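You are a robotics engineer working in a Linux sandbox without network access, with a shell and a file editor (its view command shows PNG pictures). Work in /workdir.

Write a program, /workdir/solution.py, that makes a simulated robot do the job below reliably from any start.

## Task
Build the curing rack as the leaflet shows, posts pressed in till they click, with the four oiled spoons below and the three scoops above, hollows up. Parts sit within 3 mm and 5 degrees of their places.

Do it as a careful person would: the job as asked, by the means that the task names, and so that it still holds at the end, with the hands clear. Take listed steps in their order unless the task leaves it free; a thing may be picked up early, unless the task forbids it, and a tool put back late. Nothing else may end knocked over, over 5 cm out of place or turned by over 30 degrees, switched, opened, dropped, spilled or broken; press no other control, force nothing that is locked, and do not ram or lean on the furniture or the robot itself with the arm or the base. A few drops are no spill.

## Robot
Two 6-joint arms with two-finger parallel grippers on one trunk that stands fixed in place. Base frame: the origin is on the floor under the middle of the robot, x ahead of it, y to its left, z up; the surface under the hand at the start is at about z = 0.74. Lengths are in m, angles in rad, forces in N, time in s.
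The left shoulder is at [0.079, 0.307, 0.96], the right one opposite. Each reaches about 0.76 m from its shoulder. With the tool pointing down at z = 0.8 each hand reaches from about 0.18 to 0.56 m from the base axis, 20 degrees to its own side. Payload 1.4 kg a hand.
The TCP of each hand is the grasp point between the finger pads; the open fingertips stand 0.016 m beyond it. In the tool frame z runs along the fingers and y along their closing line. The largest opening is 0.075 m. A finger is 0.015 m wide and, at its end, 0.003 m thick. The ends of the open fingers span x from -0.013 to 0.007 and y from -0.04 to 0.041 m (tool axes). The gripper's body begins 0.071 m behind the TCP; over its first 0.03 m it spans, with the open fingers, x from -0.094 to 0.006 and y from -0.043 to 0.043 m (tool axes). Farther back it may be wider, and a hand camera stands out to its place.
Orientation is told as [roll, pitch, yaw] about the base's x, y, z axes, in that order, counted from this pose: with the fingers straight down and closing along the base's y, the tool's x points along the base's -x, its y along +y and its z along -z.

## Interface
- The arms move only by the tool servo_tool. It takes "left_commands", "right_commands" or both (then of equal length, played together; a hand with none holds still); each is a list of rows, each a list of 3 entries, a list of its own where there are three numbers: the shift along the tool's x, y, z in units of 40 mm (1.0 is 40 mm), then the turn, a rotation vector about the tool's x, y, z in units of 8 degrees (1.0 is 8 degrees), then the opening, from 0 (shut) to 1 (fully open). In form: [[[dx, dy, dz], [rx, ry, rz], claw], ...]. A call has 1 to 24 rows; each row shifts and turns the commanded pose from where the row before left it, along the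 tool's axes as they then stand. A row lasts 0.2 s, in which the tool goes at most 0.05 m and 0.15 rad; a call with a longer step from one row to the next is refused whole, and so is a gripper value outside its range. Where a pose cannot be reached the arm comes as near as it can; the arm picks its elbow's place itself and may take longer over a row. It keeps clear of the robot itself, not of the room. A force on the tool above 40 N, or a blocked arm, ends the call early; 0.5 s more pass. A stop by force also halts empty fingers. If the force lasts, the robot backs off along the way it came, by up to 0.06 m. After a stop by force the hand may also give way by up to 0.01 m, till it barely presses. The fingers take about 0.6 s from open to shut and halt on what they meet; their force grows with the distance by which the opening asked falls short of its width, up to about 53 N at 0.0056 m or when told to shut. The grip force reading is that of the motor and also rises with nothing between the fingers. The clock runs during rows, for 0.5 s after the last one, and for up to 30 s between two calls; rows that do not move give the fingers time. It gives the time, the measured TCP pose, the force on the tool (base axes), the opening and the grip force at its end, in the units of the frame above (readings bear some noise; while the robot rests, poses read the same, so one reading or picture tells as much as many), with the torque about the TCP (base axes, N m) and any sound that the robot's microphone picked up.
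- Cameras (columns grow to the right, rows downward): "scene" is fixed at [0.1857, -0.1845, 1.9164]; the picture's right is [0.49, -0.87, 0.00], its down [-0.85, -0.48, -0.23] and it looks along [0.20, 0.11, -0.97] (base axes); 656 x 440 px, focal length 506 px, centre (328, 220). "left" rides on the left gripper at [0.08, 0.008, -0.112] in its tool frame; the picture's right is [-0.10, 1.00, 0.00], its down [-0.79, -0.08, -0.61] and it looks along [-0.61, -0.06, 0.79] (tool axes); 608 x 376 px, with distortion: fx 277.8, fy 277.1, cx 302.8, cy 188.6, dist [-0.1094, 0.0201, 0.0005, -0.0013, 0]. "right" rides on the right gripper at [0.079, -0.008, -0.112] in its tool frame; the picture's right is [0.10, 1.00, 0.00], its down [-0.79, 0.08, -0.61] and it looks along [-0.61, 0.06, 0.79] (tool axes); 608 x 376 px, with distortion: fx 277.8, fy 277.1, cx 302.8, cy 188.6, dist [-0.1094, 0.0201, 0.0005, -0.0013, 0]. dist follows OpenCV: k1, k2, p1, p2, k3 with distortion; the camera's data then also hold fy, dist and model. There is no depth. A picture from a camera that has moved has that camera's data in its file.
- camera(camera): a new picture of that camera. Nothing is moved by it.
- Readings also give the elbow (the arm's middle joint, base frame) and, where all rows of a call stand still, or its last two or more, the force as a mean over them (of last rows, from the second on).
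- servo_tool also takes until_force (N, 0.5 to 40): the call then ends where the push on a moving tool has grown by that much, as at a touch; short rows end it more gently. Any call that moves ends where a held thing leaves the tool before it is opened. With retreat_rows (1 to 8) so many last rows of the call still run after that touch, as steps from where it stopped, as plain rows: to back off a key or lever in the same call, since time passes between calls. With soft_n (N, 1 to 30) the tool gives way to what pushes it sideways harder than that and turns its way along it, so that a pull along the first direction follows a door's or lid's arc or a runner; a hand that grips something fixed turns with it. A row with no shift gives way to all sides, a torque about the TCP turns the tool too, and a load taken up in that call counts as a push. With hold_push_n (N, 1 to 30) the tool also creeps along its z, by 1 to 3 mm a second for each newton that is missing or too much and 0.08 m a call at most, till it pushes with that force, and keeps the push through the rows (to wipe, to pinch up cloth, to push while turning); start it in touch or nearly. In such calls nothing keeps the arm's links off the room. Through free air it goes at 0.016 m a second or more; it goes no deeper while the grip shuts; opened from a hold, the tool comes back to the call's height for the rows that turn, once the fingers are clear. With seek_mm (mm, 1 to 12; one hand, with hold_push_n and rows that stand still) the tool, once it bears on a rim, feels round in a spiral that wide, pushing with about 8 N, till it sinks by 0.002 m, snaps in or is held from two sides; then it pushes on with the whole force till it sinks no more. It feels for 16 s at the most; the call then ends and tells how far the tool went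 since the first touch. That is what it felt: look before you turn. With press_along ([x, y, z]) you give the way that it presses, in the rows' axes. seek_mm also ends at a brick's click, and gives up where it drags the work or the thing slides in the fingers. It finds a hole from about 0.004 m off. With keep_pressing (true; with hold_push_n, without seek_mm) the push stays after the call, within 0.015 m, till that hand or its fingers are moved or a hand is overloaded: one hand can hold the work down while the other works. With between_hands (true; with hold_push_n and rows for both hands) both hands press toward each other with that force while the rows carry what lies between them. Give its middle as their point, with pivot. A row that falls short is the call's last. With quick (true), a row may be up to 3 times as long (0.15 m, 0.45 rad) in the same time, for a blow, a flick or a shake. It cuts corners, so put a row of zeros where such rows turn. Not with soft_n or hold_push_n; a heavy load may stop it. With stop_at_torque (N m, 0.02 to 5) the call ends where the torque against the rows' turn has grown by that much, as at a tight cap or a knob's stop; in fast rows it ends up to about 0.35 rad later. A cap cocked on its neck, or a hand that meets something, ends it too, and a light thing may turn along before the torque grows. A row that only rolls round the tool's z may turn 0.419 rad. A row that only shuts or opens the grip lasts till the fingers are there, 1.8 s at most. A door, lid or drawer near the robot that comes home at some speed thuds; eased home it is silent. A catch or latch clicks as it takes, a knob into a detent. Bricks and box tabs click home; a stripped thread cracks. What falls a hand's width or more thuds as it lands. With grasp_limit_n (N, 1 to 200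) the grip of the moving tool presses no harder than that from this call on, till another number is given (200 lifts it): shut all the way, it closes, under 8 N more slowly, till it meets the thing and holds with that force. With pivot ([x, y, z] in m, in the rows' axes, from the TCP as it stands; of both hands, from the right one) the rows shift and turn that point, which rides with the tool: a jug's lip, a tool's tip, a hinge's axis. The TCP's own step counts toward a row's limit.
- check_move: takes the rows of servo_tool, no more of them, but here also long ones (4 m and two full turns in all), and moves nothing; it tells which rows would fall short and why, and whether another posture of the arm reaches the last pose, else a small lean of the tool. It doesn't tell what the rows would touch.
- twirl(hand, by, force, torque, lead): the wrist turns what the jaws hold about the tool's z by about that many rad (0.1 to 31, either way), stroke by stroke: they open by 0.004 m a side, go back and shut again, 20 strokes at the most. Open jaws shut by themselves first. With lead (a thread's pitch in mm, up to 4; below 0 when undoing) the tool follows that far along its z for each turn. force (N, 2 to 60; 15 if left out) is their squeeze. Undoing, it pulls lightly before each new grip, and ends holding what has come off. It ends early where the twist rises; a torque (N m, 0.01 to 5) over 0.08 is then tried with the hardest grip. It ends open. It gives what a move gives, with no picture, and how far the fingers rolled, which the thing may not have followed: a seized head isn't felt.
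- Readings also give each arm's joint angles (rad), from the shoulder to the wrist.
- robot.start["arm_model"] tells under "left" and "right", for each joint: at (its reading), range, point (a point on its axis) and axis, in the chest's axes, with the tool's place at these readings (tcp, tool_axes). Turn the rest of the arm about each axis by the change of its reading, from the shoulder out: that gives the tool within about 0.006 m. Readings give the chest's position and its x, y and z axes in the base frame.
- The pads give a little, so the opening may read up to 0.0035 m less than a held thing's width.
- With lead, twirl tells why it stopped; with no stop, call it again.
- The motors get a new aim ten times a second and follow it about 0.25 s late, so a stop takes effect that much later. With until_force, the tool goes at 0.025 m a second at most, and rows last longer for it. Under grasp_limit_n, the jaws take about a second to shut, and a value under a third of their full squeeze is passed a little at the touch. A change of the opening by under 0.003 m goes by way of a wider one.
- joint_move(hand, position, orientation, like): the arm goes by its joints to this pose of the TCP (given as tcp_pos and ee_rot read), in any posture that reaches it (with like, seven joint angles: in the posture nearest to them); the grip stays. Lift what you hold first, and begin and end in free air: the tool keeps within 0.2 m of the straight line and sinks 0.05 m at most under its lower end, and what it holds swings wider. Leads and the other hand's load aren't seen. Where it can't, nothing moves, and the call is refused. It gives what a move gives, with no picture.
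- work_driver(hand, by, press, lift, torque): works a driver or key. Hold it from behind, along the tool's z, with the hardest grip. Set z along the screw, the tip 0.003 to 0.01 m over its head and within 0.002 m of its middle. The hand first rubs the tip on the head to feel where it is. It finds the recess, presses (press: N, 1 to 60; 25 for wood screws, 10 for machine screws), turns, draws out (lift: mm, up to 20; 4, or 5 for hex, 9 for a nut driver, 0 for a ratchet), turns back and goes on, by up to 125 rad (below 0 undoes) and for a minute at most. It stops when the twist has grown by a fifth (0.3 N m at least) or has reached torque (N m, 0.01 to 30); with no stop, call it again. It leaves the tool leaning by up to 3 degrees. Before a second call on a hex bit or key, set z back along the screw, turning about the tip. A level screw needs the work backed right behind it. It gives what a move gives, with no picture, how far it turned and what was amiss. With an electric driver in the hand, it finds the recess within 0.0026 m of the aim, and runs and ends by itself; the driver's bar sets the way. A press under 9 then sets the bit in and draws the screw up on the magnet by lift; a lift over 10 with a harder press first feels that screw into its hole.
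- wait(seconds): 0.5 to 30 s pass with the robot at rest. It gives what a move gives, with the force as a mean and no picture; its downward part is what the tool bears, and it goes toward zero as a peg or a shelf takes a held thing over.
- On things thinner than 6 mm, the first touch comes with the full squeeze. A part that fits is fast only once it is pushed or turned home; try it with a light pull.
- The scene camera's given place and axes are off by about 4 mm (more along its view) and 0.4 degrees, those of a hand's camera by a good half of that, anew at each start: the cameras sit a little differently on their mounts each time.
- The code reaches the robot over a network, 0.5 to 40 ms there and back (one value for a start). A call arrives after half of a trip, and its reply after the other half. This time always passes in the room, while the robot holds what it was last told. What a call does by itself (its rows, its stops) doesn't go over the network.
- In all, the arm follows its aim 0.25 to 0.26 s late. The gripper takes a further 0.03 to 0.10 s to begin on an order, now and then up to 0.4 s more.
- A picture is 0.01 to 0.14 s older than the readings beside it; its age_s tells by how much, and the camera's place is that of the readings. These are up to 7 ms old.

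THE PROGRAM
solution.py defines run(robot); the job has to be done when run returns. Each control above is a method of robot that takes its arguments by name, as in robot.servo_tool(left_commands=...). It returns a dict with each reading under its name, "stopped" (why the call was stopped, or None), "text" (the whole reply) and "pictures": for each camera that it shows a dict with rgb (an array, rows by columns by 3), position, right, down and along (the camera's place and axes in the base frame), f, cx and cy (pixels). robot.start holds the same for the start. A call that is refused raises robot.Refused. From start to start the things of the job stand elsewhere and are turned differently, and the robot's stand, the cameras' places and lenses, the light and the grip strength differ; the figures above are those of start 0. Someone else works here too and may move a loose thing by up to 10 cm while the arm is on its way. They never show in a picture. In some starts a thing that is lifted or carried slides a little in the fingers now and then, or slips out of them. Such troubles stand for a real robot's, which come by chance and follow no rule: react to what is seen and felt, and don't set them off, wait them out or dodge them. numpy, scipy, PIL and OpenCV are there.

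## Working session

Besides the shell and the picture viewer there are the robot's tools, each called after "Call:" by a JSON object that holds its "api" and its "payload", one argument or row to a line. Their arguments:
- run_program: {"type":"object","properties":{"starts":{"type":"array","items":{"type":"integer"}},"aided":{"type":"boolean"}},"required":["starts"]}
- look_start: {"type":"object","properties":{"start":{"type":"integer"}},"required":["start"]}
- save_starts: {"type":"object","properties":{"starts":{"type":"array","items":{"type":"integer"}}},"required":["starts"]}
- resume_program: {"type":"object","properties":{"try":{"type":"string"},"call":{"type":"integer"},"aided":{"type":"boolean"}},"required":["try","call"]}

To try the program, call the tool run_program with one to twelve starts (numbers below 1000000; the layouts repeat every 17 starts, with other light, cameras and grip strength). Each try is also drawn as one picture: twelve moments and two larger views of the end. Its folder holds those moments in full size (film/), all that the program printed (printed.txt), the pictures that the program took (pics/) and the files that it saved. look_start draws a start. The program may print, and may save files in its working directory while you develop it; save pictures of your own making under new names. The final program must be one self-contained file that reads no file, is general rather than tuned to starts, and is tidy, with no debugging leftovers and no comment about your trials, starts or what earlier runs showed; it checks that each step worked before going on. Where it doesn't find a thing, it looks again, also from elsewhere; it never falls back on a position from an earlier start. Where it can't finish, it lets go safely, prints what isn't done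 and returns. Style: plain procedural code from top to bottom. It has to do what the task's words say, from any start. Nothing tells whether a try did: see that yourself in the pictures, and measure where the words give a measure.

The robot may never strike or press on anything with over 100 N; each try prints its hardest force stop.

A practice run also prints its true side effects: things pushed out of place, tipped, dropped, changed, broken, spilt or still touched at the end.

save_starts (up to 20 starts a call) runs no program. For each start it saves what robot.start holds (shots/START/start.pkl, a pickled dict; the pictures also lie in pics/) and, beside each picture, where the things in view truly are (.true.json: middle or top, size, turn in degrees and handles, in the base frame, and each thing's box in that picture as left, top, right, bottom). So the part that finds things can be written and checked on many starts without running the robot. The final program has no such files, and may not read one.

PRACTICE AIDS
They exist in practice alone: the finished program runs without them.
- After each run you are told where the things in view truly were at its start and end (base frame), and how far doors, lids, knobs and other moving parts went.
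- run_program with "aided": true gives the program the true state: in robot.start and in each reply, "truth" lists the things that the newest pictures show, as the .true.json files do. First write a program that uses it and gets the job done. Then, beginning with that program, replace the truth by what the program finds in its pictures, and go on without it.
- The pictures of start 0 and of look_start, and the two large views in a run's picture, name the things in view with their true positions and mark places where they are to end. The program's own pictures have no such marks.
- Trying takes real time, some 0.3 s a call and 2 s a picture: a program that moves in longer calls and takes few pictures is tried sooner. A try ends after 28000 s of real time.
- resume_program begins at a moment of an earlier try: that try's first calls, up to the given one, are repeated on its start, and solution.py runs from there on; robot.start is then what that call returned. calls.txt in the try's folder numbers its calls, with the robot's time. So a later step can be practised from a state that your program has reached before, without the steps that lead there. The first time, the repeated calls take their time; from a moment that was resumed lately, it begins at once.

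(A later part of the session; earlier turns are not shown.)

```bash
cd /workdir; cat src/60_move.py src/70_watch.py
```

```text
# ---------------------------------------------------------------- moving the arms

STIFFNESS = np.array([360, 360, 360, 10, 10, 10]) * 1000.0
SWEEP = np.array([500, 500, 400, 280, 200, 120])
STILL = [[0.0, 0.0, 0.0], [0.0, 0.0, 0.0]]
SAFE_GAP = 14.0
BEARING_FORCE = 13.0
PARK = {hand: aim(220, 430 * side, 280, 20 * side, 10) for hand, side in SIDE.items()}


def call(state, hand, rows, **options):
    """Sends rows to one arm and takes the readings. Tells whether they ran to their end."""
    tool = state["tools"][hand]
    for i in range(0, len(rows), 24):
        reply = state["robot"].servo_tool(**{hand + "_commands": rows[i:i + 24]}, **options)
        take_readings(state, reply)
        listen(state, reply)
        barred = "out of reach" in reply["text"]
        if reply["stopped"] or barred:
            tool.update(command=read_pose(reply, hand), aim=tool["angles"])
            tool["barred"] += [tool["pose"][:3, 3]] * barred
            return False
    return True


def drive(state, hand, postures, pace, free=True, **options):
    """Moves an arm through postures, at most pace mm a row. Tells whether nothing stopped it.

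    In free air the move is reckoned from where the arm stands, which makes up for its lag;
    in touch with something, from where it was last sent.
    """
    tool = state["tools"][hand]
    path = [tool["angles"] if free else tool["aim"]]
    for posture in postures:
        angles = readings_for(tool, posture)
        path += list(np.linspace(path[-1], angles, int(abs(angles - path[-1]).max() / 0.02) + 2)[1:])
    path = np.array(path)
    poses = joint_frames(tool["base"], path)[-1]
    turns = Rotation.from_matrix((inverse(poses[:-1]) @ poses[1:])[:, :3, :3]).magnitude()
    effort = np.maximum(length(np.diff(poses[:, :3, 3], axis=0)) / pace, turns / min(0.135, pace / 200))
    effort = np.r_[0, np.cumsum(effort + 1e-9)]
    speeds = np.ones(int(effort[-1]) + 3)
    speeds[[1, -2, 0, -1]] = 0.7, 0.7, 0.3, 0.3
    marks = np.r_[0, np.cumsum(speeds)] / speeds.sum() * effort[-1]
    poses = joint_frames(tool["base"], np.stack([np.interp(marks, effort, joint) for joint in path.T], -1))[-1]
    poses[:, :3, :3] = poses[:, :3, :3] @ (poses[0, :3, :3].T @ tool["command"][:3, :3])
    steps = [twist_of(step) for step in inverse(poses[:-1]) @ poses[1:]]
    rows = [[list(s[:3] / 40), list(s[3:] / (8 * DEG)), tool["claw"]] for s in steps]
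    tool.update(command=poses[-1], aim=path[-1])
    return call(state, hand, rows + [STILL + [tool["claw"]]], **options)


def set_claw(state, hand, opening, **options):
    tool = state["tools"][hand]
    tool["claw"] = float(np.clip(opening / 75, 0, 1))
    return call(state, hand, [STILL + [tool["claw"]]] * 2, **options)


def straight(tool, start, end):
    """The postures along a straight line between two tool poses, as far as it is within reach."""
    twist = twist_of(inverse(start) @ end)
    count = int(max(length(twist[:3]) / 7, length(twist[3:]) / 0.04)) + 1
    angles, slack = reach_for(tool, np.array([start @ motion(twist * k / count) for k in range(count + 1)]))
    within = np.logical_and.accumulate(slack >= min(slack[0] - 0.002, 0.02))
    return angles[within]


def working_point(tool):
    """The point in the tool's axes whose place matters most: the foot of its load, if it has one."""
    return tool["held"]["pose"][:3, 3] if tool["held"] else np.zeros(3)


def slide(state, hand, pose, pace=15.0, free=True, **options):
    """Moves the tool along a straight line. Tells whether nothing stopped it."""
    tool = state["tools"][hand]
    start = joint_frames(true_base(tool), true_angles(tool) + (not free) * (tool["aim"] - tool["angles"]))[-1]
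    postures = straight(tool, start, pose)
    return drive(state, hand, postures[min(1, len(postures) - 1):], pace, free, **options)


def nudge(state, hand, offset, spin=(0, 0, 0), pace=5.0):
    """Shifts the working point from where it stands, and turns the tool about it."""
    tool = state["tools"][hand]
    point = tool["pose"] @ shift(*working_point(tool))
    change = shift(*point[:3, 3]) @ motion(np.r_[offset, spin]) @ shift(*-point[:3, 3])
    return slide(state, hand, change @ tool["pose"], pace)


def borne(state, hand):
    """Whether something pushes the tool up harder than the friction of the joints would."""
    return state["reply"][hand + "_wrist_force"][2] > BEARING_FORCE


def lower(state, hand, pose):
    """Goes down to a tool pose in short steps that keep the working point on its line, till something bears it."""
    tool = state["tools"][hand]
    for _ in range(int(miss(tool, pose)[2] / 4) + 3):
        x, y, z = miss(tool, pose)
        if z < 0.8 or not nudge(state, hand, [-x / 2, -y / 2, -min(z, 4)], -0.5 * askew(tool, pose)):
            break
        if borne(state, hand) or askew(tool, pose, 2)[:2].any():
            break


def miss(tool, pose):
    """How far the working point is from where it would be at a tool pose."""
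    return ((tool["pose"] - pose) @ np.r_[working_point(tool), 1])[:3]


def askew(tool, pose, leeway=1.0):
    """How far the tool is turned from a pose, about those of the table's axes where it is too far."""
    turned = twist_of(tool["pose"] @ inverse(pose))[3:]
    long_load = tool["held"] is not None and tool["held"]["kind"] in COMBS
    return turned * (abs(turned) > leeway * DEG * np.array([1.3, 1.3, 0.45 if long_load else 1.3]))


def aligned(tool, pose, within, leeway=1.0):
    return length(miss(tool, pose) * [1, 1, 0.5]) < within * leeway and not askew(tool, pose, leeway).any()


def settle(state, hand, pose, within):
    """Corrects the tool's place in small moves till it is aligned with a pose.

    The joints stick and then jump, so a move makes up for only a share of the miss.
    The share grows along an axis in which the arm doesn't yield.
    """
    tool = state["tools"][hand]
    if length(miss(tool, pose)) > 6 or askew(tool, pose, 2).any():
        slide(state, hand, pose, 5)
    axes, shares, last = turn(2, tool["angles"][0])[:3, :3], np.full(3, 0.5), np.zeros(3)
    for _ in range(10):
        off = miss(tool, pose) @ axes
        shares = np.select([off * last > 0.6 * last ** 2, off * last < 0], [np.minimum(1.5 * shares, 1.3), 0.4], shares)
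        last = off
        if borne(state, hand):
            nudge(state, hand, [0, 0, 3])
            break
        if aligned(tool, pose, within) or not nudge(state, hand, -axes @ (shares * off), -0.8 * askew(tool, pose)):
            break


def swing(start, end):
    return np.linspace(start, end, int(abs(end - start) @ SWEEP / 22) + 2)


def margins(state, tool, postures):
    """The least room that the arm and its load have in each posture."""
    opening = tool["opening"] if tool["held"] else 75 * tool["claw"]
    return np.minimum(*clearance(state, tool, postures, opening, load=tool["held"]))


def ways_out(state, tool, pose):
    """Paths from a tool pose to open space: straight up, then lifting the shoulder."""
    column = straight(tool, pose, shift(z=180) @ pose)
    rooms = margins(state, tool, column)
    fine = np.logical_and.accumulate(rooms >= min(rooms[0] - 3, 6))
    ways = []
    for top in sorted({min(i, fine.sum() - 1) for i in (0, 4, 9, 16, 26)}):
        for lift in (0, 0.15, 0.35, 0.6):
            arc = swing(column[top], column[top] - [0, lift, 0, 0, 0, 0])[1:]
            gaps = margins(state, tool, arc)
            if gaps[-1] >= SAFE_GAP and gaps.min() >= min(rooms[top] - 0.5, SAFE_GAP):
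                ways.append(np.vstack([column[:top + 1], arc]))
    return ways


def plan_route(state, tool, pose):
    """Postures that take the arm and its load to a tool pose with room to spare, or None."""
    def span(*postures):
        return length(np.diff(np.vstack(postures), axis=0) * SWEEP).sum()

    def clear(start, end):
        return margins(state, tool, swing(start, end)).min() >= SAFE_GAP

    outs, ins = ways_out(state, tool, tool["pose"]), [way[::-1] for way in ways_out(state, tool, pose)]
    pairs = sorted(((out, back) for out in outs for back in ins), key=lambda pair: span(*pair))
    for out, back in pairs[:12] + pairs[12::max(1, len(pairs) // 40)]:
        if clear(out[-1], back[0]):
            return np.vstack([out, back])
    for _ in range(150 * bool(pairs)):
        out, back = pairs[state["random"].integers(len(pairs))]
        via = (out[-1] + back[0]) / 2 + state["random"].normal(0, 0.35, 6) - [0, 0.3, 0, 0, 0, 0]
        if reach_for(tool, joint_frames(true_base(tool), via)[-1])[1] > 0.1 and clear(out[-1], via) and clear(via, back[0]):
            return np.vstack([out, via, back])
    return None


def travel(state, hand, pose, opening=None):
    """Takes an arm to a tool pose, after parking the other one. Tells whether it got there."""
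    tool = state["tools"][hand]
    if pose is not PARK[hand] and length(state["tools"][OTHER[hand]]["pose"][:3, 3] - PARK[OTHER[hand]][:3, 3]) > 40:
        travel(state, OTHER[hand], PARK[OTHER[hand]])
    if opening is not None:
        tool["claw"] = min(opening / 75, 1)
    route = plan_route(state, tool, pose)
    if route is None:
        return False
    tight = np.flatnonzero(margins(state, tool, route) >= SAFE_GAP)[-1]
    if drive(state, hand, route[1:tight + 1], 28.0 if tool["held"] else 40.0) and drive(state, hand, route[tight:], 15.0):
        return length(tool["pose"][:3, 3] - pose[:3, 3]) < 12
    if holds(state, hand):
        look(state, hand, [tool["held"]])
    return False


def photograph(state, hand):
    reply = state["robot"].camera(camera=hand)
    listen(state, reply)
    return new_view(state, hand, reply["pictures"][hand])


# ---------------------------------------------------------------- keeping track

DRIFT_SIGMA = np.array([0.1, 0.1, 0.05, 0.03 * DEG, 0.03 * DEG, 0.05 * DEG])
NUDGE_SIGMA = np.array([5, 5, 0.05, 0.02 * DEG, 0.02 * DEG, 4 * DEG])
TUMBLE_SIGMA = np.array([4, 4, 3, 6 * DEG, 6 * DEG, 5 * DEG])
GRIP_SIGMA = np.array([0.7, 0.3, 0.8, 0.7 * DEG, 1 * DEG, 1 * DEG])
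SLIP_SIGMA = np.array([5, 0.3, 5, 1.5 * DEG, 9 * DEG, 1.5 * DEG])
LEAN_SIGMA = np.array([0.1, 0.1, 0.1, 2.5 * DEG, 2.5 * DEG, 0])
SURVEY = {
    "left": [(440, 40, 190, 60, -20), (440, 40, 230, -30, 15), (480, 160, 230, -120, -20),
             (400, 460, 230, -30, 0), (240, 460, 230, -30, -20), (360, 460, 280, 30, 15),
             (440, 400, 280, 60, 15), (400, 340, 280, 120, -20)],
    "right": [(360, 40, 230, -60, -20), (480, -260, 190, 90, -20), (400, -260, 280, 120, -20),
              (280, -380, 280, 30, 15), (280, -320, 230, 0, -10), (480, -320, 280, 0, 15),
              (400, -380, 280, -60, 15), (400, -380, 280, -120, -20)]}
OUTLOOKS = aim(*grid(np.arange(200, 561, 45), np.arange(-560, 561, 70), (130, 190, 250),
                     np.arange(-120, 121, 30), (-20, 0, 20)))


def allow_for_a_move(state, thing, size=1.0):
    """Loosens a thing in the ways in which it can have moved."""
    if in_hand(thing):
        loosen(state, thing, size * SLIP_SIGMA, thing["parent"]["pose"])
    elif thing["kind"] == "post" and thing["parent"]:
        loosen(state, thing, size * LEAN_SIGMA)
    else:
        flat = thing["parent"] is None and thing["kind"] not in CARVED and thing["pose"][2, 2] > 0.999
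        loosen(state, thing, size * (NUDGE_SIGMA if flat else TUMBLE_SIGMA), shift(*middle_of(thing)))


def forget(state, thing):
    state["lost"].append(middle_of(thing) * [1, 1, 0])
    remove_thing(state, thing)


def holds(state, hand):
    """Whether the hand still has its load; if not, the load counts as lost."""
    tool = state["tools"][hand]
    if tool["held"] and tool["opening"] < 4:
        forget(state, tool["held"])
        tool["held"] = None
    return tool["held"] is not None


def measure_moved(state, thing, view):
    """Fits a thing as having moved; a load that fits badly is also tried as swung round.

    Gives the best fit and the pose that it begins from.
    """
    start, tries = thing["pose"], []
    for angle in (0, -12, 12, -25, 25, -40, 40):
        thing["pose"] = turn(1, angle * DEG) @ start
        tries.append((measure(state, thing, view, size_sigma=0.012 * in_hand(thing)), thing["pose"]))
        if not in_hand(thing) or support_of(tries[-1][0]) > (0.7 if angle else 0.55):
            break
    thing["pose"] = start
    return max(tries, key=lambda entry: support_of(entry[0]) * evidence_of(entry[0]))


def support_of(fit):
    return fit["support"] if fit else 0


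def evidence_of(fit):
    """The length of outline, in pixels, that a picture bears out."""
    return fit["support"] * fit["shown"] if fit else 0


def reconsider(state, thing, view):
    """Decides whether a thing has stayed, has moved a little or is gone. Gives how well it fits."""
    carved_load = in_hand(thing) and thing["kind"] in CARVED
    stayed, covariance = measure(state, thing, view, size_sigma=0.04 * carved_load), state["covariance"].copy()
    allow_for_a_move(state, thing)
    moved, start = measure_moved(state, thing, view)
    if support_of(moved) > max(0.55, support_of(stayed) + 0.13) and evidence_of(moved) > max(40, evidence_of(stayed)):
        thing["pose"] = start
        accept(state, moved)
        ground(state, thing)
    else:
        state["covariance"] = covariance
        if support_of(stayed) > 0.45:
            accept(state, stayed)
    support = max(support_of(stayed), support_of(moved))
    if thing is state["board"]:
        return support if stayed and stayed["shown"] > 200 else None
    like, unlike = presence(state, thing, view)
    if unlike > max(15, like) and support < 0.55 and not in_hand(thing) and not thing["fast"]:
        forget(state, thing)
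    return support


def look(state, hand, focus=()):
    """Takes a picture and brings the estimate in line with it.

    A thing that fits badly, or is in focus, is also tried as having moved.
    """
    tool, board, view = state["tools"][hand], state["board"], photograph(state, hand)
    camera = world_pose(tool["camera"])
    shown = []
    for thing, pose in stage(state, view):
        if thing["slot"] is not None and thing["kind"] != "leaflet":
            points = apply(inverse(camera) @ pose, SHAPES[thing["kind"]]["points"])
            size = (in_picture(view, project(view, points), 3) / length(points) * (length(points) < 520)).sum()
            if size > 0.05:
                shown.append((-size, len(shown), thing))
    for finger in tool["fingers"] * (tool["opening"] > 55):
        fit = measure(state, finger, view)
        if support_of(fit) > 0.45:
            accept(state, fit)
    doubtful, rack_stands = [], False
    for _, _, thing in sorted(shown):
        loosen(state, thing, DRIFT_SIGMA * (0.3 if thing["fast"] or in_hand(thing) else 1))
        fit = None if is_among(thing, focus) or in_hand(thing) else measure(state, thing, view)
        if support_of(fit) > 0.6 and fit["surprise"] < 20:
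            accept(state, fit)
            rack_stands |= is_among(board, (thing, thing["parent"])) and fit["shown"] > 100
        elif is_among(thing, focus) or in_hand(thing):
            doubtful.append(thing)
        elif fit and fit["shown"] > 60 and (thing["kind"] == "post" or not thing["fast"]):
            doubtful.append(thing)
    board["adrift"] &= not rack_stands
    for thing in sorted(doubtful, key=lambda t: t["parent"] is not None):
        if is_among(thing, state["things"]) and not (thing["parent"] is board and board["adrift"]):
            support = reconsider(state, thing, view)
            if thing is board and support is not None:
                board["adrift"] = support < 0.4 and not rack_stands
    return view


def look_at(state, point, count, distance=260.0, focus=()):
    """Pictures of a point from several sides, by whichever hand sees it best."""
    options = []
    for hand, tool in state["tools"].items():
        eyes = OUTLOOKS @ tool["mount"]
        x, y, z = apply(inverse(eyes), point[None])[:, 0].T
        x, y, sight = x / np.maximum(z, 1), y / np.maximum(z, 1), point - eyes[:, :3, 3]
        costs = (x / 0.5) ** 2 + ((y + 0.25) / 0.2) ** 2 + ((length(sight) - distance) / 70) ** 2
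        costs += 8 * (1 + unit(sight)[:, 2]) + 2 * (length(tool["pose"][:3, 3] - PARK[hand][:3, 3]) < 40)
        costs += 0.5 * strain(tool, OUTLOOKS, 0)[1] + length(OUTLOOKS[:, :3, 3] - tool["pose"][:3, 3]) / 300
        costs += state["random"].uniform(0, 1, len(costs))
        best = np.argsort(costs)[:200]
        best = best[costs[best] < np.inf]
        best = best[margins(state, tool, reach_for(tool, OUTLOOKS[best])[0]) >= SAFE_GAP] if len(best) else best
        options += [[costs[i], hand, OUTLOOKS[i], unit(sight[i])] for i in best]
    views = []
    for _ in range(min(count + 3, len(options))):
        _, hand, pose, sight = min(options, key=lambda option: option[0])
        for option in options:
            option[0] += 8 * np.exp(-(length(option[3] - sight) / 0.4) ** 2) + 2 * (option[1] != hand)
        if travel(state, hand, pose, None if state["tools"][hand]["held"] else 75):
            views.append(look(state, hand, focus))
        if len(views) == count:
            break
    return views


def survey(state):
    """Pictures of the whole table, taken from high above it."""
    views = []
    for hand, places in SURVEY.items():
        tool = state["tools"][hand]
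        for pose in [aim(*place) for place in places]:
            if "field" in state:
                if travel(state, hand, pose, None if tool["held"] else 75):
                    views.append(look(state, hand))
            else:
                drive(state, hand, [reach_for(tool, pose)[0]], 45)
                views.append(photograph(state, hand))
        if "field" not in state:
            drive(state, hand, [reach_for(tool, PARK[hand])[0]], 45)
    return views


def identify(state, views):
    """Finds a board that was moved, and the missing things, in some views."""
    if state["board"]["adrift"] and find_board(state, views, 2):
        state["board"]["adrift"] = False
    if missing(state) and views:
        find_parts(state, views, True)
    take_readings(state, state["reply"])


def look_for(state, kind):
    """Looks for lost things where they were last, and all over the table if one of a kind stays missing."""
    views = []
    spots = state["lost"] + [middle_of(state["board"])] * int(state["board"]["adrift"])
    for i, spot in enumerate(spots):
        if all(length(spot - earlier) > 80 for earlier in spots[:i]):
            views += look_at(state, spot, 3, 330)
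    state["lost"] = []
    identify(state, views)
    if (state["board"]["adrift"] or kind in missing(state)) and state["surveys"] < 4:
        state["surveys"] += 1
        identify(state, views + survey(state))
```

```bash
cd /workdir; cat src/80_handle.py src/90_run.py
```

```text
# ---------------------------------------------------------------- handling parts

HOVER = 4.0
COMB_SWING_SIGMA = np.array([0.5, 0, 1, 0, 4 * DEG, 0])
MOST_LEAN = 2.2


def way_up(pose):
    """The steepest way in which open fingers at a tool pose draw off what lies between them."""
    return unit([0, 0, 1] - pose[2, 1] * pose[:3, 1] - abs(pose[2, 1]) * pose[:3, 2])


def rise(state, hand, least):
    """Goes up out of a contact by at least so much, and on till the hand and its load are clear."""
    tool = state["tools"][hand]
    if not tool["held"] and abs(tool["pose"][2, 1]) > 0.15:
        slide(state, hand, shift(*25 * way_up(tool["pose"])) @ tool["pose"], 8, False)
    start = tool["pose"]
    column = straight(tool, start, shift(z=130) @ start)
    heights = joint_frames(true_base(tool), column)[-1][:, 2, 3] - start[2, 3]
    clear = (heights >= least) & (margins(state, tool, column) > 9)
    height = heights[clear.argmax()] if clear.any() else min(heights[-1], least + 60)
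    slide(state, hand, shift(z=3) @ start, 8, False)
    slide(state, hand, shift(z=height) @ start, 12, False)


def grasp(state, choice):
    """Shuts a hand on a thing. Gives the poses that it may have in the tool; none if it was missed."""
    hand, thing = choice["hand"], choice["thing"]
    tool, kind, planned = state["tools"][hand], thing["kind"], world_pose(thing) @ choice["grip"]

    def over(height):
        return shift(*height * way_up(planned)) @ world_pose(thing) @ choice["grip"]

    def still_there():
        look(state, hand, [thing])
        change = twist_of(inverse(planned) @ over(0))
        return is_among(thing, state["things"]) and length(change / np.repeat([6, 12 * DEG], 3)) < 1

    top = apply(world_pose(thing), SHAPES[kind]["corners"])[:, 2].max()
    height = min(top + 30 - planned[2, 3], 60)
    if not travel(state, hand, over(height), choice["opening"]):
        thing["missed"].append(planned)
        return []
    if not still_there():
        return []
    slide(state, hand, over(height - 5))
    if slide(state, hand, over(0), until_force=24) and still_there() and length(miss(tool, over(0))) < 8:
        settle(state, hand, over(0), 1.5)
        set_claw(state, hand, 0)
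        if choice["widths"][0] < tool["opening"] < choice["widths"][1]:
            found = inverse(tool["pose"]) @ world_pose(thing)
            poses = [squared(found, choice, share) for share in np.linspace(1, 0, 1 + int(choice["skew"] / 12))]
            set_pose(state, thing, tool["pose"] @ poses[0], tool, GRIP_SIGMA, tool["pose"])
            if kind in CARVED:
                loosen(state, thing, np.array([0.5, 0.5, 1.5, 6 * DEG, 2 * DEG, 2 * DEG]))
            if choice["skew"]:
                loosen(state, thing, 2.5 * GRIP_SIGMA, tool["pose"])
            tool["held"] = thing
            return poses + [pose @ shift(z=POST_LENGTH) @ turn(0, np.pi) for pose in poses if thing["tumbled"]]
        set_claw(state, hand, choice["opening"])
        allow_for_a_move(state, thing)
    thing["missed"].append(planned)
    rise(state, hand, height)
    return []


def pick(state, choice):
    """Picks a thing up and looks how it sits in the hand. Tells whether the hand holds it."""
    hand, thing = choice["hand"], choice["thing"]
    poses = grasp(state, choice)
    if poses:
        thing["fast"] = False
        rise(state, hand, 30)
    if not holds(state, hand):
        return False
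    if len(poses) > 1:
        view, fits = photograph(state, hand), []
        for pose in poses:
            thing["pose"] = pose
            fits.append(measure(state, thing, view, size_sigma=0.012))
        thing["pose"] = poses[np.argmax([support_of(fit) ** 2 * evidence_of(fit) for fit in fits])]
    look(state, hand, [thing])
    return True


def let_go(state, hand, goal):
    """Opens the hand on a thing that is down at a goal, rises and looks how it sits."""
    tool = state["tools"][hand]
    thing, pose = tool["held"], goal_pose(goal)
    sigma = np.array([1.2, 1.2, 1.2, 2 * DEG, 2 * DEG, 2 * DEG])
    if not goal["threaded"]:
        pose = shift(*(world_pose(thing) - pose)[:2, 3]) @ pose
        sigma[[2, 4]] = 0.4, 0.5 * DEG
    elif thing["kind"] == "post":
        pose = shift(z=POST_TRAVEL * (not thing["fast"])) @ pose
        sigma *= [0.25, 0.25, 0.35, 0.6, 0.6, 0] if thing["fast"] else 1
    elif thing["fast"]:
        sigma *= [0.7, 0.7, 0.35, 0.25, 0.25, 0.25]
    else:
        pose = world_pose(thing)
    set_claw(state, hand, tool["opening"] + 10)
    tool["held"] = None
    set_pose(state, thing, pose, goal["parent"], sigma)
    if goal["parent"]:
        loosen(state, state["board"], NUDGE_SIGMA / 4)
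    for post in posts_through(state, goal):
        allow_for_a_move(state, post, 0.3)
    rise(state, hand, 35)
    if goal.get("leant"):
        forget(state, thing)
    look(state, hand, [thing, state["board"]])


def lean(post):
    """How far the top of a post on the board stands off the vertical through its hole, in the board's axes."""
    spots = np.array(POST_SPOTS)
    return (post["pose"] @ [0, 0, POST_LENGTH, 1])[:2] - spots[length(spots - post["pose"][:2, 3]).argmin()]


def posts_through(state, goal):
    """The posts onto which a part is threaded at a goal."""
    if not goal["threaded"] or goal["kind"] == "post":
        return []
    holes = apply(goal["pose"], np.array(SHAPES[goal["kind"]]["holes"])[:, :3])
    return [post for post in things_of(state, "post")
            if post["parent"] is goal["parent"] and length(holes[:, :2] - post["pose"][:2, 3]).min() < 10]


def over_posts(state, goal):
    """A goal moved sideways till the part's holes are over the tops of its posts, which may lean."""
    posts = posts_through(state, goal)
    if not posts:
        return goal
    leans, middle = np.array([lean(post) for post in posts]), goal["pose"][:3, 3]
    arms = np.array([post["pose"][0, 3] - middle[0] for post in posts])
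    yaw = arms @ leans[:, 1] / (arms @ arms) if len(posts) > 1 else 0
    return dict(goal, pose=shift(*leans.mean(0)) @ shift(*middle) @ turn(2, yaw) @ shift(*-middle) @ goal["pose"])


def leaning(posts):
    """Those of the posts that lean too far for a part to be threaded on."""
    return [post for post in posts if length(lean(post)) > MOST_LEAN * (1 + 0.25 * post["failures"])]


def carry_pose(tool, goal, height):
    """The tool pose that has the load so high over a goal."""
    return shift(z=height) @ goal_pose(goal) @ inverse(tool["held"]["pose"])


def height_over(thing, goal):
    """How high a thing is over a goal; for a comb, at its higher end."""
    ends = np.array([[-122, 0, 0], [122, 0, 0]]) * (thing["kind"] in COMBS)
    return apply(world_pose(thing) - goal_pose(goal), ends)[:, 2].max()


def line_up(state, hand, goal, height):
    """Looks and corrects till the load hangs at a height over a goal. Tells whether it does."""
    tool = state["tools"][hand]
    within = {"spacer": 1.2, "spoon": 0.9}.get(goal["kind"], 0.7) if goal["parent"] else 3.0
    for attempt in range(5):
        if not holds(state, hand):
            return False
        look(state, hand, [tool["held"], state["board"]])
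        pose = carry_pose(tool, over_posts(state, goal), height)
        if state["board"]["adrift"] or reach_for(tool, pose)[1] < 0.02 or length(miss(tool, pose)[:2]) > 25:
            return False
        if aligned(tool, pose, within, 1.1 + 0.3 * attempt):
            return True
        settle(state, hand, pose, within)
    return False


def feel(state, hand, goal):
    """How high the load is over a goal while it may be bearing on something, which bends the arm."""
    tool = state["tools"][hand]
    unsettle(state, tool, size=4)
    if tool["held"]["kind"] in COMBS:
        loosen(state, tool["held"], COMB_SWING_SIGMA, tool["pose"])
    look(state, hand, [tool["held"], state["board"]])
    unsettle(state, tool)
    return height_over(tool["held"], goal)


def engage(state, hand, goal):
    """Gets a post into its hole, or a comb or spacer onto the posts. Tells whether it is in."""
    tool = state["tools"][hand]
    thing, entry = tool["held"], goal["entry"]
    stages = {"post": [(8, 2.5)], "spacer": [(11, 5)]}.get(goal["kind"], [(10, 4.5), (22, 12)])
    for attempt in range(5 if thing["kind"] == "post" else 2):
        aimed = dict(goal, pose=shift(*state["random"].normal(0, 1.2 * (attempt > 1), 2)) @ goal["pose"])
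        allow_for_a_move(state, thing, 0.15)
        if not line_up(state, hand, aimed, entry + HOVER):
            return False
        aimed, snaps = over_posts(state, aimed), state["snaps"]
        for depth, enough in stages:
            lower(state, hand, carry_pose(tool, aimed, entry - depth))
            if not holds(state, hand):
                return False
            if state["snaps"] == snaps and not is_in(state, hand, aimed, enough):
                break
        else:
            return True
        if thing["kind"] == "post":
            allow_for_a_move(state, thing, 0.3)
            touch(state, thing, world_pose(thing)[:3, 3], BOARD_TOP)
            look(state, hand)
        slide(state, hand, carry_pose(tool, aimed, max(height_over(thing, goal), entry)), 5, False)
        slide(state, hand, carry_pose(tool, aimed, entry + 12), 8, False)
        for post in posts_through(state, goal):
            allow_for_a_move(state, post, 0.5)
    return False


def is_in(state, hand, goal, depth):
    """Whether the load has gone so deep into its hole or onto its posts, and not down beside them."""
    tool = state["tools"][hand]
    height = feel(state, hand, goal)
    return -4 < height < goal["entry"] - depth and length(miss(tool, carry_pose(tool, goal, 0))[:2]) < 4.5


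def press(state, hand, goal):
    """Pushes the post in the hand home with growing force, keeping it upright, till it clicks."""
    tool, snaps = state["tools"][hand], state["snaps"]
    for forces in ((7, 11, 15, 19, 23), (14, 21, 27, 33)):
        pose = carry_pose(tool, goal, POST_TRAVEL - 1)
        angles = reach_for(tool, pose)[0]
        give = levers(joint_frames(true_base(tool), angles), goal_pose(goal)[:3, 3])[:, 2] / STIFFNESS
        for force in forces:
            pushed = drive(state, hand, [angles - force * give], 10, False)
            if not pushed or state["snaps"] > snaps or length(miss(tool, pose)[:2]) > 4.5:
                break
        if not holds(state, hand):
            break
        drive(state, hand, [reach_for(tool, carry_pose(tool, goal, 0))[0]], 10, False)
        if state["snaps"] > snaps or not is_in(state, hand, goal, 2.5):
            break


def stand_upright(state, hand, goal):
    """Turns the post in the hand about its foot, which is fast in its hole, till it stands upright."""
    post = state["tools"][hand]["held"]
    allow_for_a_move(state, post, 0.2)
    look(state, hand, [post, state["board"]])
    pinch = [0, 0, inverse(post["pose"])[2, 3], 1]
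    for _ in range(4):
        off = ((world_pose(post) - goal_pose(goal)) @ pinch)[:3]
        if length(off[:2]) < 0.6 or not nudge(state, hand, [0, 0, 0], 0.8 * np.cross(off, [0, 0, 1]) / pinch[2]):
            break


def straighten(state, post):
    """Grips a post that leans in its hole, stands it upright and looks at it from two sides."""
    goal = min(job_steps(state["board"])[0], key=lambda goal: misplacement(post, goal)[0])
    _, choice = easiest_pick(state, post)
    post["failures"] += 1
    if choice and grasp(state, choice):
        stand_upright(state, choice["hand"], goal)
        if holds(state, choice["hand"]):
            let_go(state, choice["hand"], goal)
    look_at(state, middle_of(post), 2, 200, [post])


def plug(state, hand, goal):
    """Sets the post in the hand into a hole and, if the goal says so, presses it home. Tells whether it is in."""
    tool, snaps = state["tools"][hand], state["snaps"]
    if not engage(state, hand, goal):
        return False
    slide(state, hand, carry_pose(tool, goal, POST_TRAVEL), 8, False)
    if holds(state, hand) and goal["press"] and state["snaps"] == snaps:
        press(state, hand, goal)
    if not holds(state, hand):
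        return False
    if state["snaps"] == snaps:
        return is_in(state, hand, goal, 2.5)
    tool["held"]["fast"] = True
    stand_upright(state, hand, goal)
    return holds(state, hand)


def thread(state, hand, goal):
    """Slides the comb or spacer in the hand down the posts. Tells whether it is on them."""
    tool = state["tools"][hand]
    if not engage(state, hand, goal):
        return False
    for _ in range(3):
        slide(state, hand, carry_pose(tool, goal, 0), 8, False, until_force=24)
        if not holds(state, hand):
            return False
        height = feel(state, hand, goal)
        if height < 8:
            tool["held"]["fast"] = True
            break
        slide(state, hand, carry_pose(tool, goal, height), 5, False)
    return holds(state, hand)


def lay(state, hand, goal):
    """Lowers the thing in the hand onto the table, the board or its notches. Tells whether it is down."""
    tool = state["tools"][hand]
    bedded = goal["parent"] and goal["kind"] in CARVED
    if not line_up(state, hand, goal, goal["entry"] + HOVER):
        return False
    for _ in range(3):
        if bedded:
            lower(state, hand, carry_pose(tool, goal, 3.5))
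            if not line_up(state, hand, goal, 3.5):
                return False
        lower(state, hand, carry_pose(tool, goal, 0))
        if not bedded or not holds(state, hand) or length(miss(tool, carry_pose(tool, goal, 0))[:2]) < 1.2:
            break
    return holds(state, hand) and feel(state, hand, goal) < 9


def put(state, hand, goal):
    """Sets the thing in the hand down at a goal and lets go. Tells whether it did."""
    tool = state["tools"][hand]
    thing = tool["held"]
    if not travel(state, hand, carry_pose(tool, goal, goal["entry"] + 14)) or not holds(state, hand):
        return False
    if not (lay if not goal["threaded"] else plug if thing["kind"] == "post" else thread)(state, hand, goal):
        if tool["held"] and height_over(thing, goal) < goal["entry"] + 2:
            rise(state, hand, 20)
        return False
    let_go(state, hand, goal)
    return True


def deliver(state, hand, goal):
    """Takes the thing in the hand to its goal, or to a stopover if this grip won't do."""
    tool = state["tools"][hand]
    thing, reluctance = tool["held"], 0
    for _ in range(6):
        if state["board"]["adrift"]:
            look_for(state, None)
        if not holds(state, hand):
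            return
        grip, place = inverse(thing["pose"])[None], goal
        costs = put_costs(state, hand, thing, goal, grip, 4)[0]
        if costs.min() + reluctance > REGRIP_COST + 8:
            cost, _, _, spot = plan_stopover(state, thing, goal, [(hand, grip, np.zeros(1))])
            if cost + REGRIP_COST < costs.min() + reluctance:
                place, costs = spot, put_costs(state, hand, thing, spot, grip, 4)[0]
        if costs.min() == np.inf:
            break
        costs += state["random"].uniform(0, min(reluctance, 4), len(costs))
        if put(state, hand, dict(place, pose=place["pose"] @ GRIPS[thing["kind"]]["spins"][costs.argmin()])):
            return
        posts = posts_through(state, place)
        for post in posts:
            look_at(state, middle_of(post), 2, 200, [post])
        reluctance += 40 if leaning(posts) else 12
    set_aside(state, hand)


def set_aside(state, hand):
    """Puts the load down on any free spot of the table."""
    tool = state["tools"][hand]
    for _ in range(3):
        if not holds(state, hand):
            return
        thing = tool["held"]
        cost, spot = plan_set_down(state, hand, thing, inverse(thing["pose"]), tool["opening"])
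        if cost < np.inf:
            put(state, hand, spot)
    if holds(state, hand):
        slide(state, hand, shift(z=-lowest_point(thing["kind"], world_pose(thing))[2]) @ tool["pose"], until_force=18)
        set_claw(state, hand, tool["opening"] + 15)
        forget(state, thing)
        tool["held"] = None
        rise(state, hand, 60)


# ---------------------------------------------------------------- the job

def misplacement(thing, goal):
    """How far a thing is from sitting at a goal: the distance of its middle, and the angle in degrees."""
    shape, offsets = SHAPES[goal["kind"]], inverse(goal_pose(goal) @ GRIPS[goal["kind"]]["spins"]) @ world_pose(thing)
    angles = Rotation.from_matrix(offsets[:, :3, :3]).magnitude()
    offset, middle = offsets[angles.argmin()], (shape["low"] + shape["high"]) / 2
    angle = np.arccos(min(offset[2, 2], 1)) if goal["kind"] in ("post", "spacer") else angles.min()
    return length(apply(offset, middle[None])[0] - middle), angle / DEG


def is_done(state, goal):
    """Whether a part sits at a goal. Parts on the posts cannot be off by a little, so they get more leeway."""
    thing = occupant(state, goal, 15)
    if thing is None or goal["kind"] == "post":
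        return bool(thing and thing["fast"])
    distance, angle = misplacement(thing, goal)
    limits = np.array([4.5, 9] if goal["threaded"] else [2.1, 4.2]) * (1 + 0.15 * thing["failures"])
    return distance < limits[0] and angle < limits[1]


def do_step(state, goals):
    """Puts the parts of one step of the leaflet in place and checks them. Tells whether they all sit well."""
    kind = goals[0]["kind"]
    for _ in range(3 * len(goals) + 6):
        if state["lost"] or state["board"]["adrift"] or kind in missing(state):
            look_for(state, kind)
        if all(is_done(state, goal) for goal in goals):
            parts = [occupant(state, goal, 15) for goal in goals]
            look_at(state, np.mean([middle_of(part) for part in parts], 0), 1 + (kind in CARVED + ("post",)), focus=parts)
        waiting = [goal for goal in goals if not is_done(state, goal)]
        if not waiting:
            for part in parts:
                part["fast"] = True
            return True
        waiting.sort(key=lambda goal: kind == "post" or occupant(state, goal, 15) is None)
        for post in leaning(posts_through(state, waiting[0])):
            straighten(state, post)
        settled = [occupant(state, goal, 15) for goal in goals if is_done(state, goal)]
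        things = [thing for thing in things_of(state, kind) if not is_among(thing, settled)]
        if occupant(state, waiting[0], 15):
            things = [occupant(state, waiting[0], 15)]
            things[0]["failures"] += 1
        choice = plan_fetch(state, things, waiting) if things else None
        if choice is None:
            for thing in things[:2]:
                look_at(state, middle_of(thing), 2, 200, [thing])
        elif pick(state, choice):
            deliver(state, choice["hand"], waiting[0])
        else:
            choice["thing"]["failures"] += 1
    return False


def clear_the_way(state, steps):
    """Moves the parts that will be hard to get at once the rack stands before them."""
    for index in range(1, len(steps)):
        kind = steps[index][0]["kind"]
        for _ in range(5):
            if state["lost"] or kind in missing(state):
                look_for(state, kind)
            later = dict(state, things=state["things"] + sum(steps[:index], []))
            picks = [easiest_pick(state, thing) for thing in things_of(state, kind)]
            urgent = [choice for cost, choice in picks if choice and easiest_pick(later, choice["thing"])[0] > cost + 15]
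            if not urgent:
                break
            if pick(state, urgent[0]):
                set_aside(state, urgent[0]["hand"])


def run(robot):
    state = new_state(robot)
    steps = job_steps(state["board"])
    for hand, tool in state["tools"].items():
        drive(state, hand, [reach_for(tool, PARK[hand])[0]], 45)
    views = survey(state)
    if not take_stock(state, views):
        views = survey(state)
        if not take_stock(state, views):
            print("Nothing is done: the board was not found.")
            return
    if missing(state):
        find_parts(state, views, True)
    map_obstacles(state, views)
    take_readings(state, state["reply"])
    clear_the_way(state, steps)
    for goals in steps:
        if not do_step(state, goals):
            break
    for hand in SIDE:
        travel(state, hand, PARK[hand])
    undone = [goal["kind"] for goals in steps for goal in goals if not is_done(state, goal)]
    print("Not in place: " + ", ".join(undone) + "." if undone else "The rack is built.")
```

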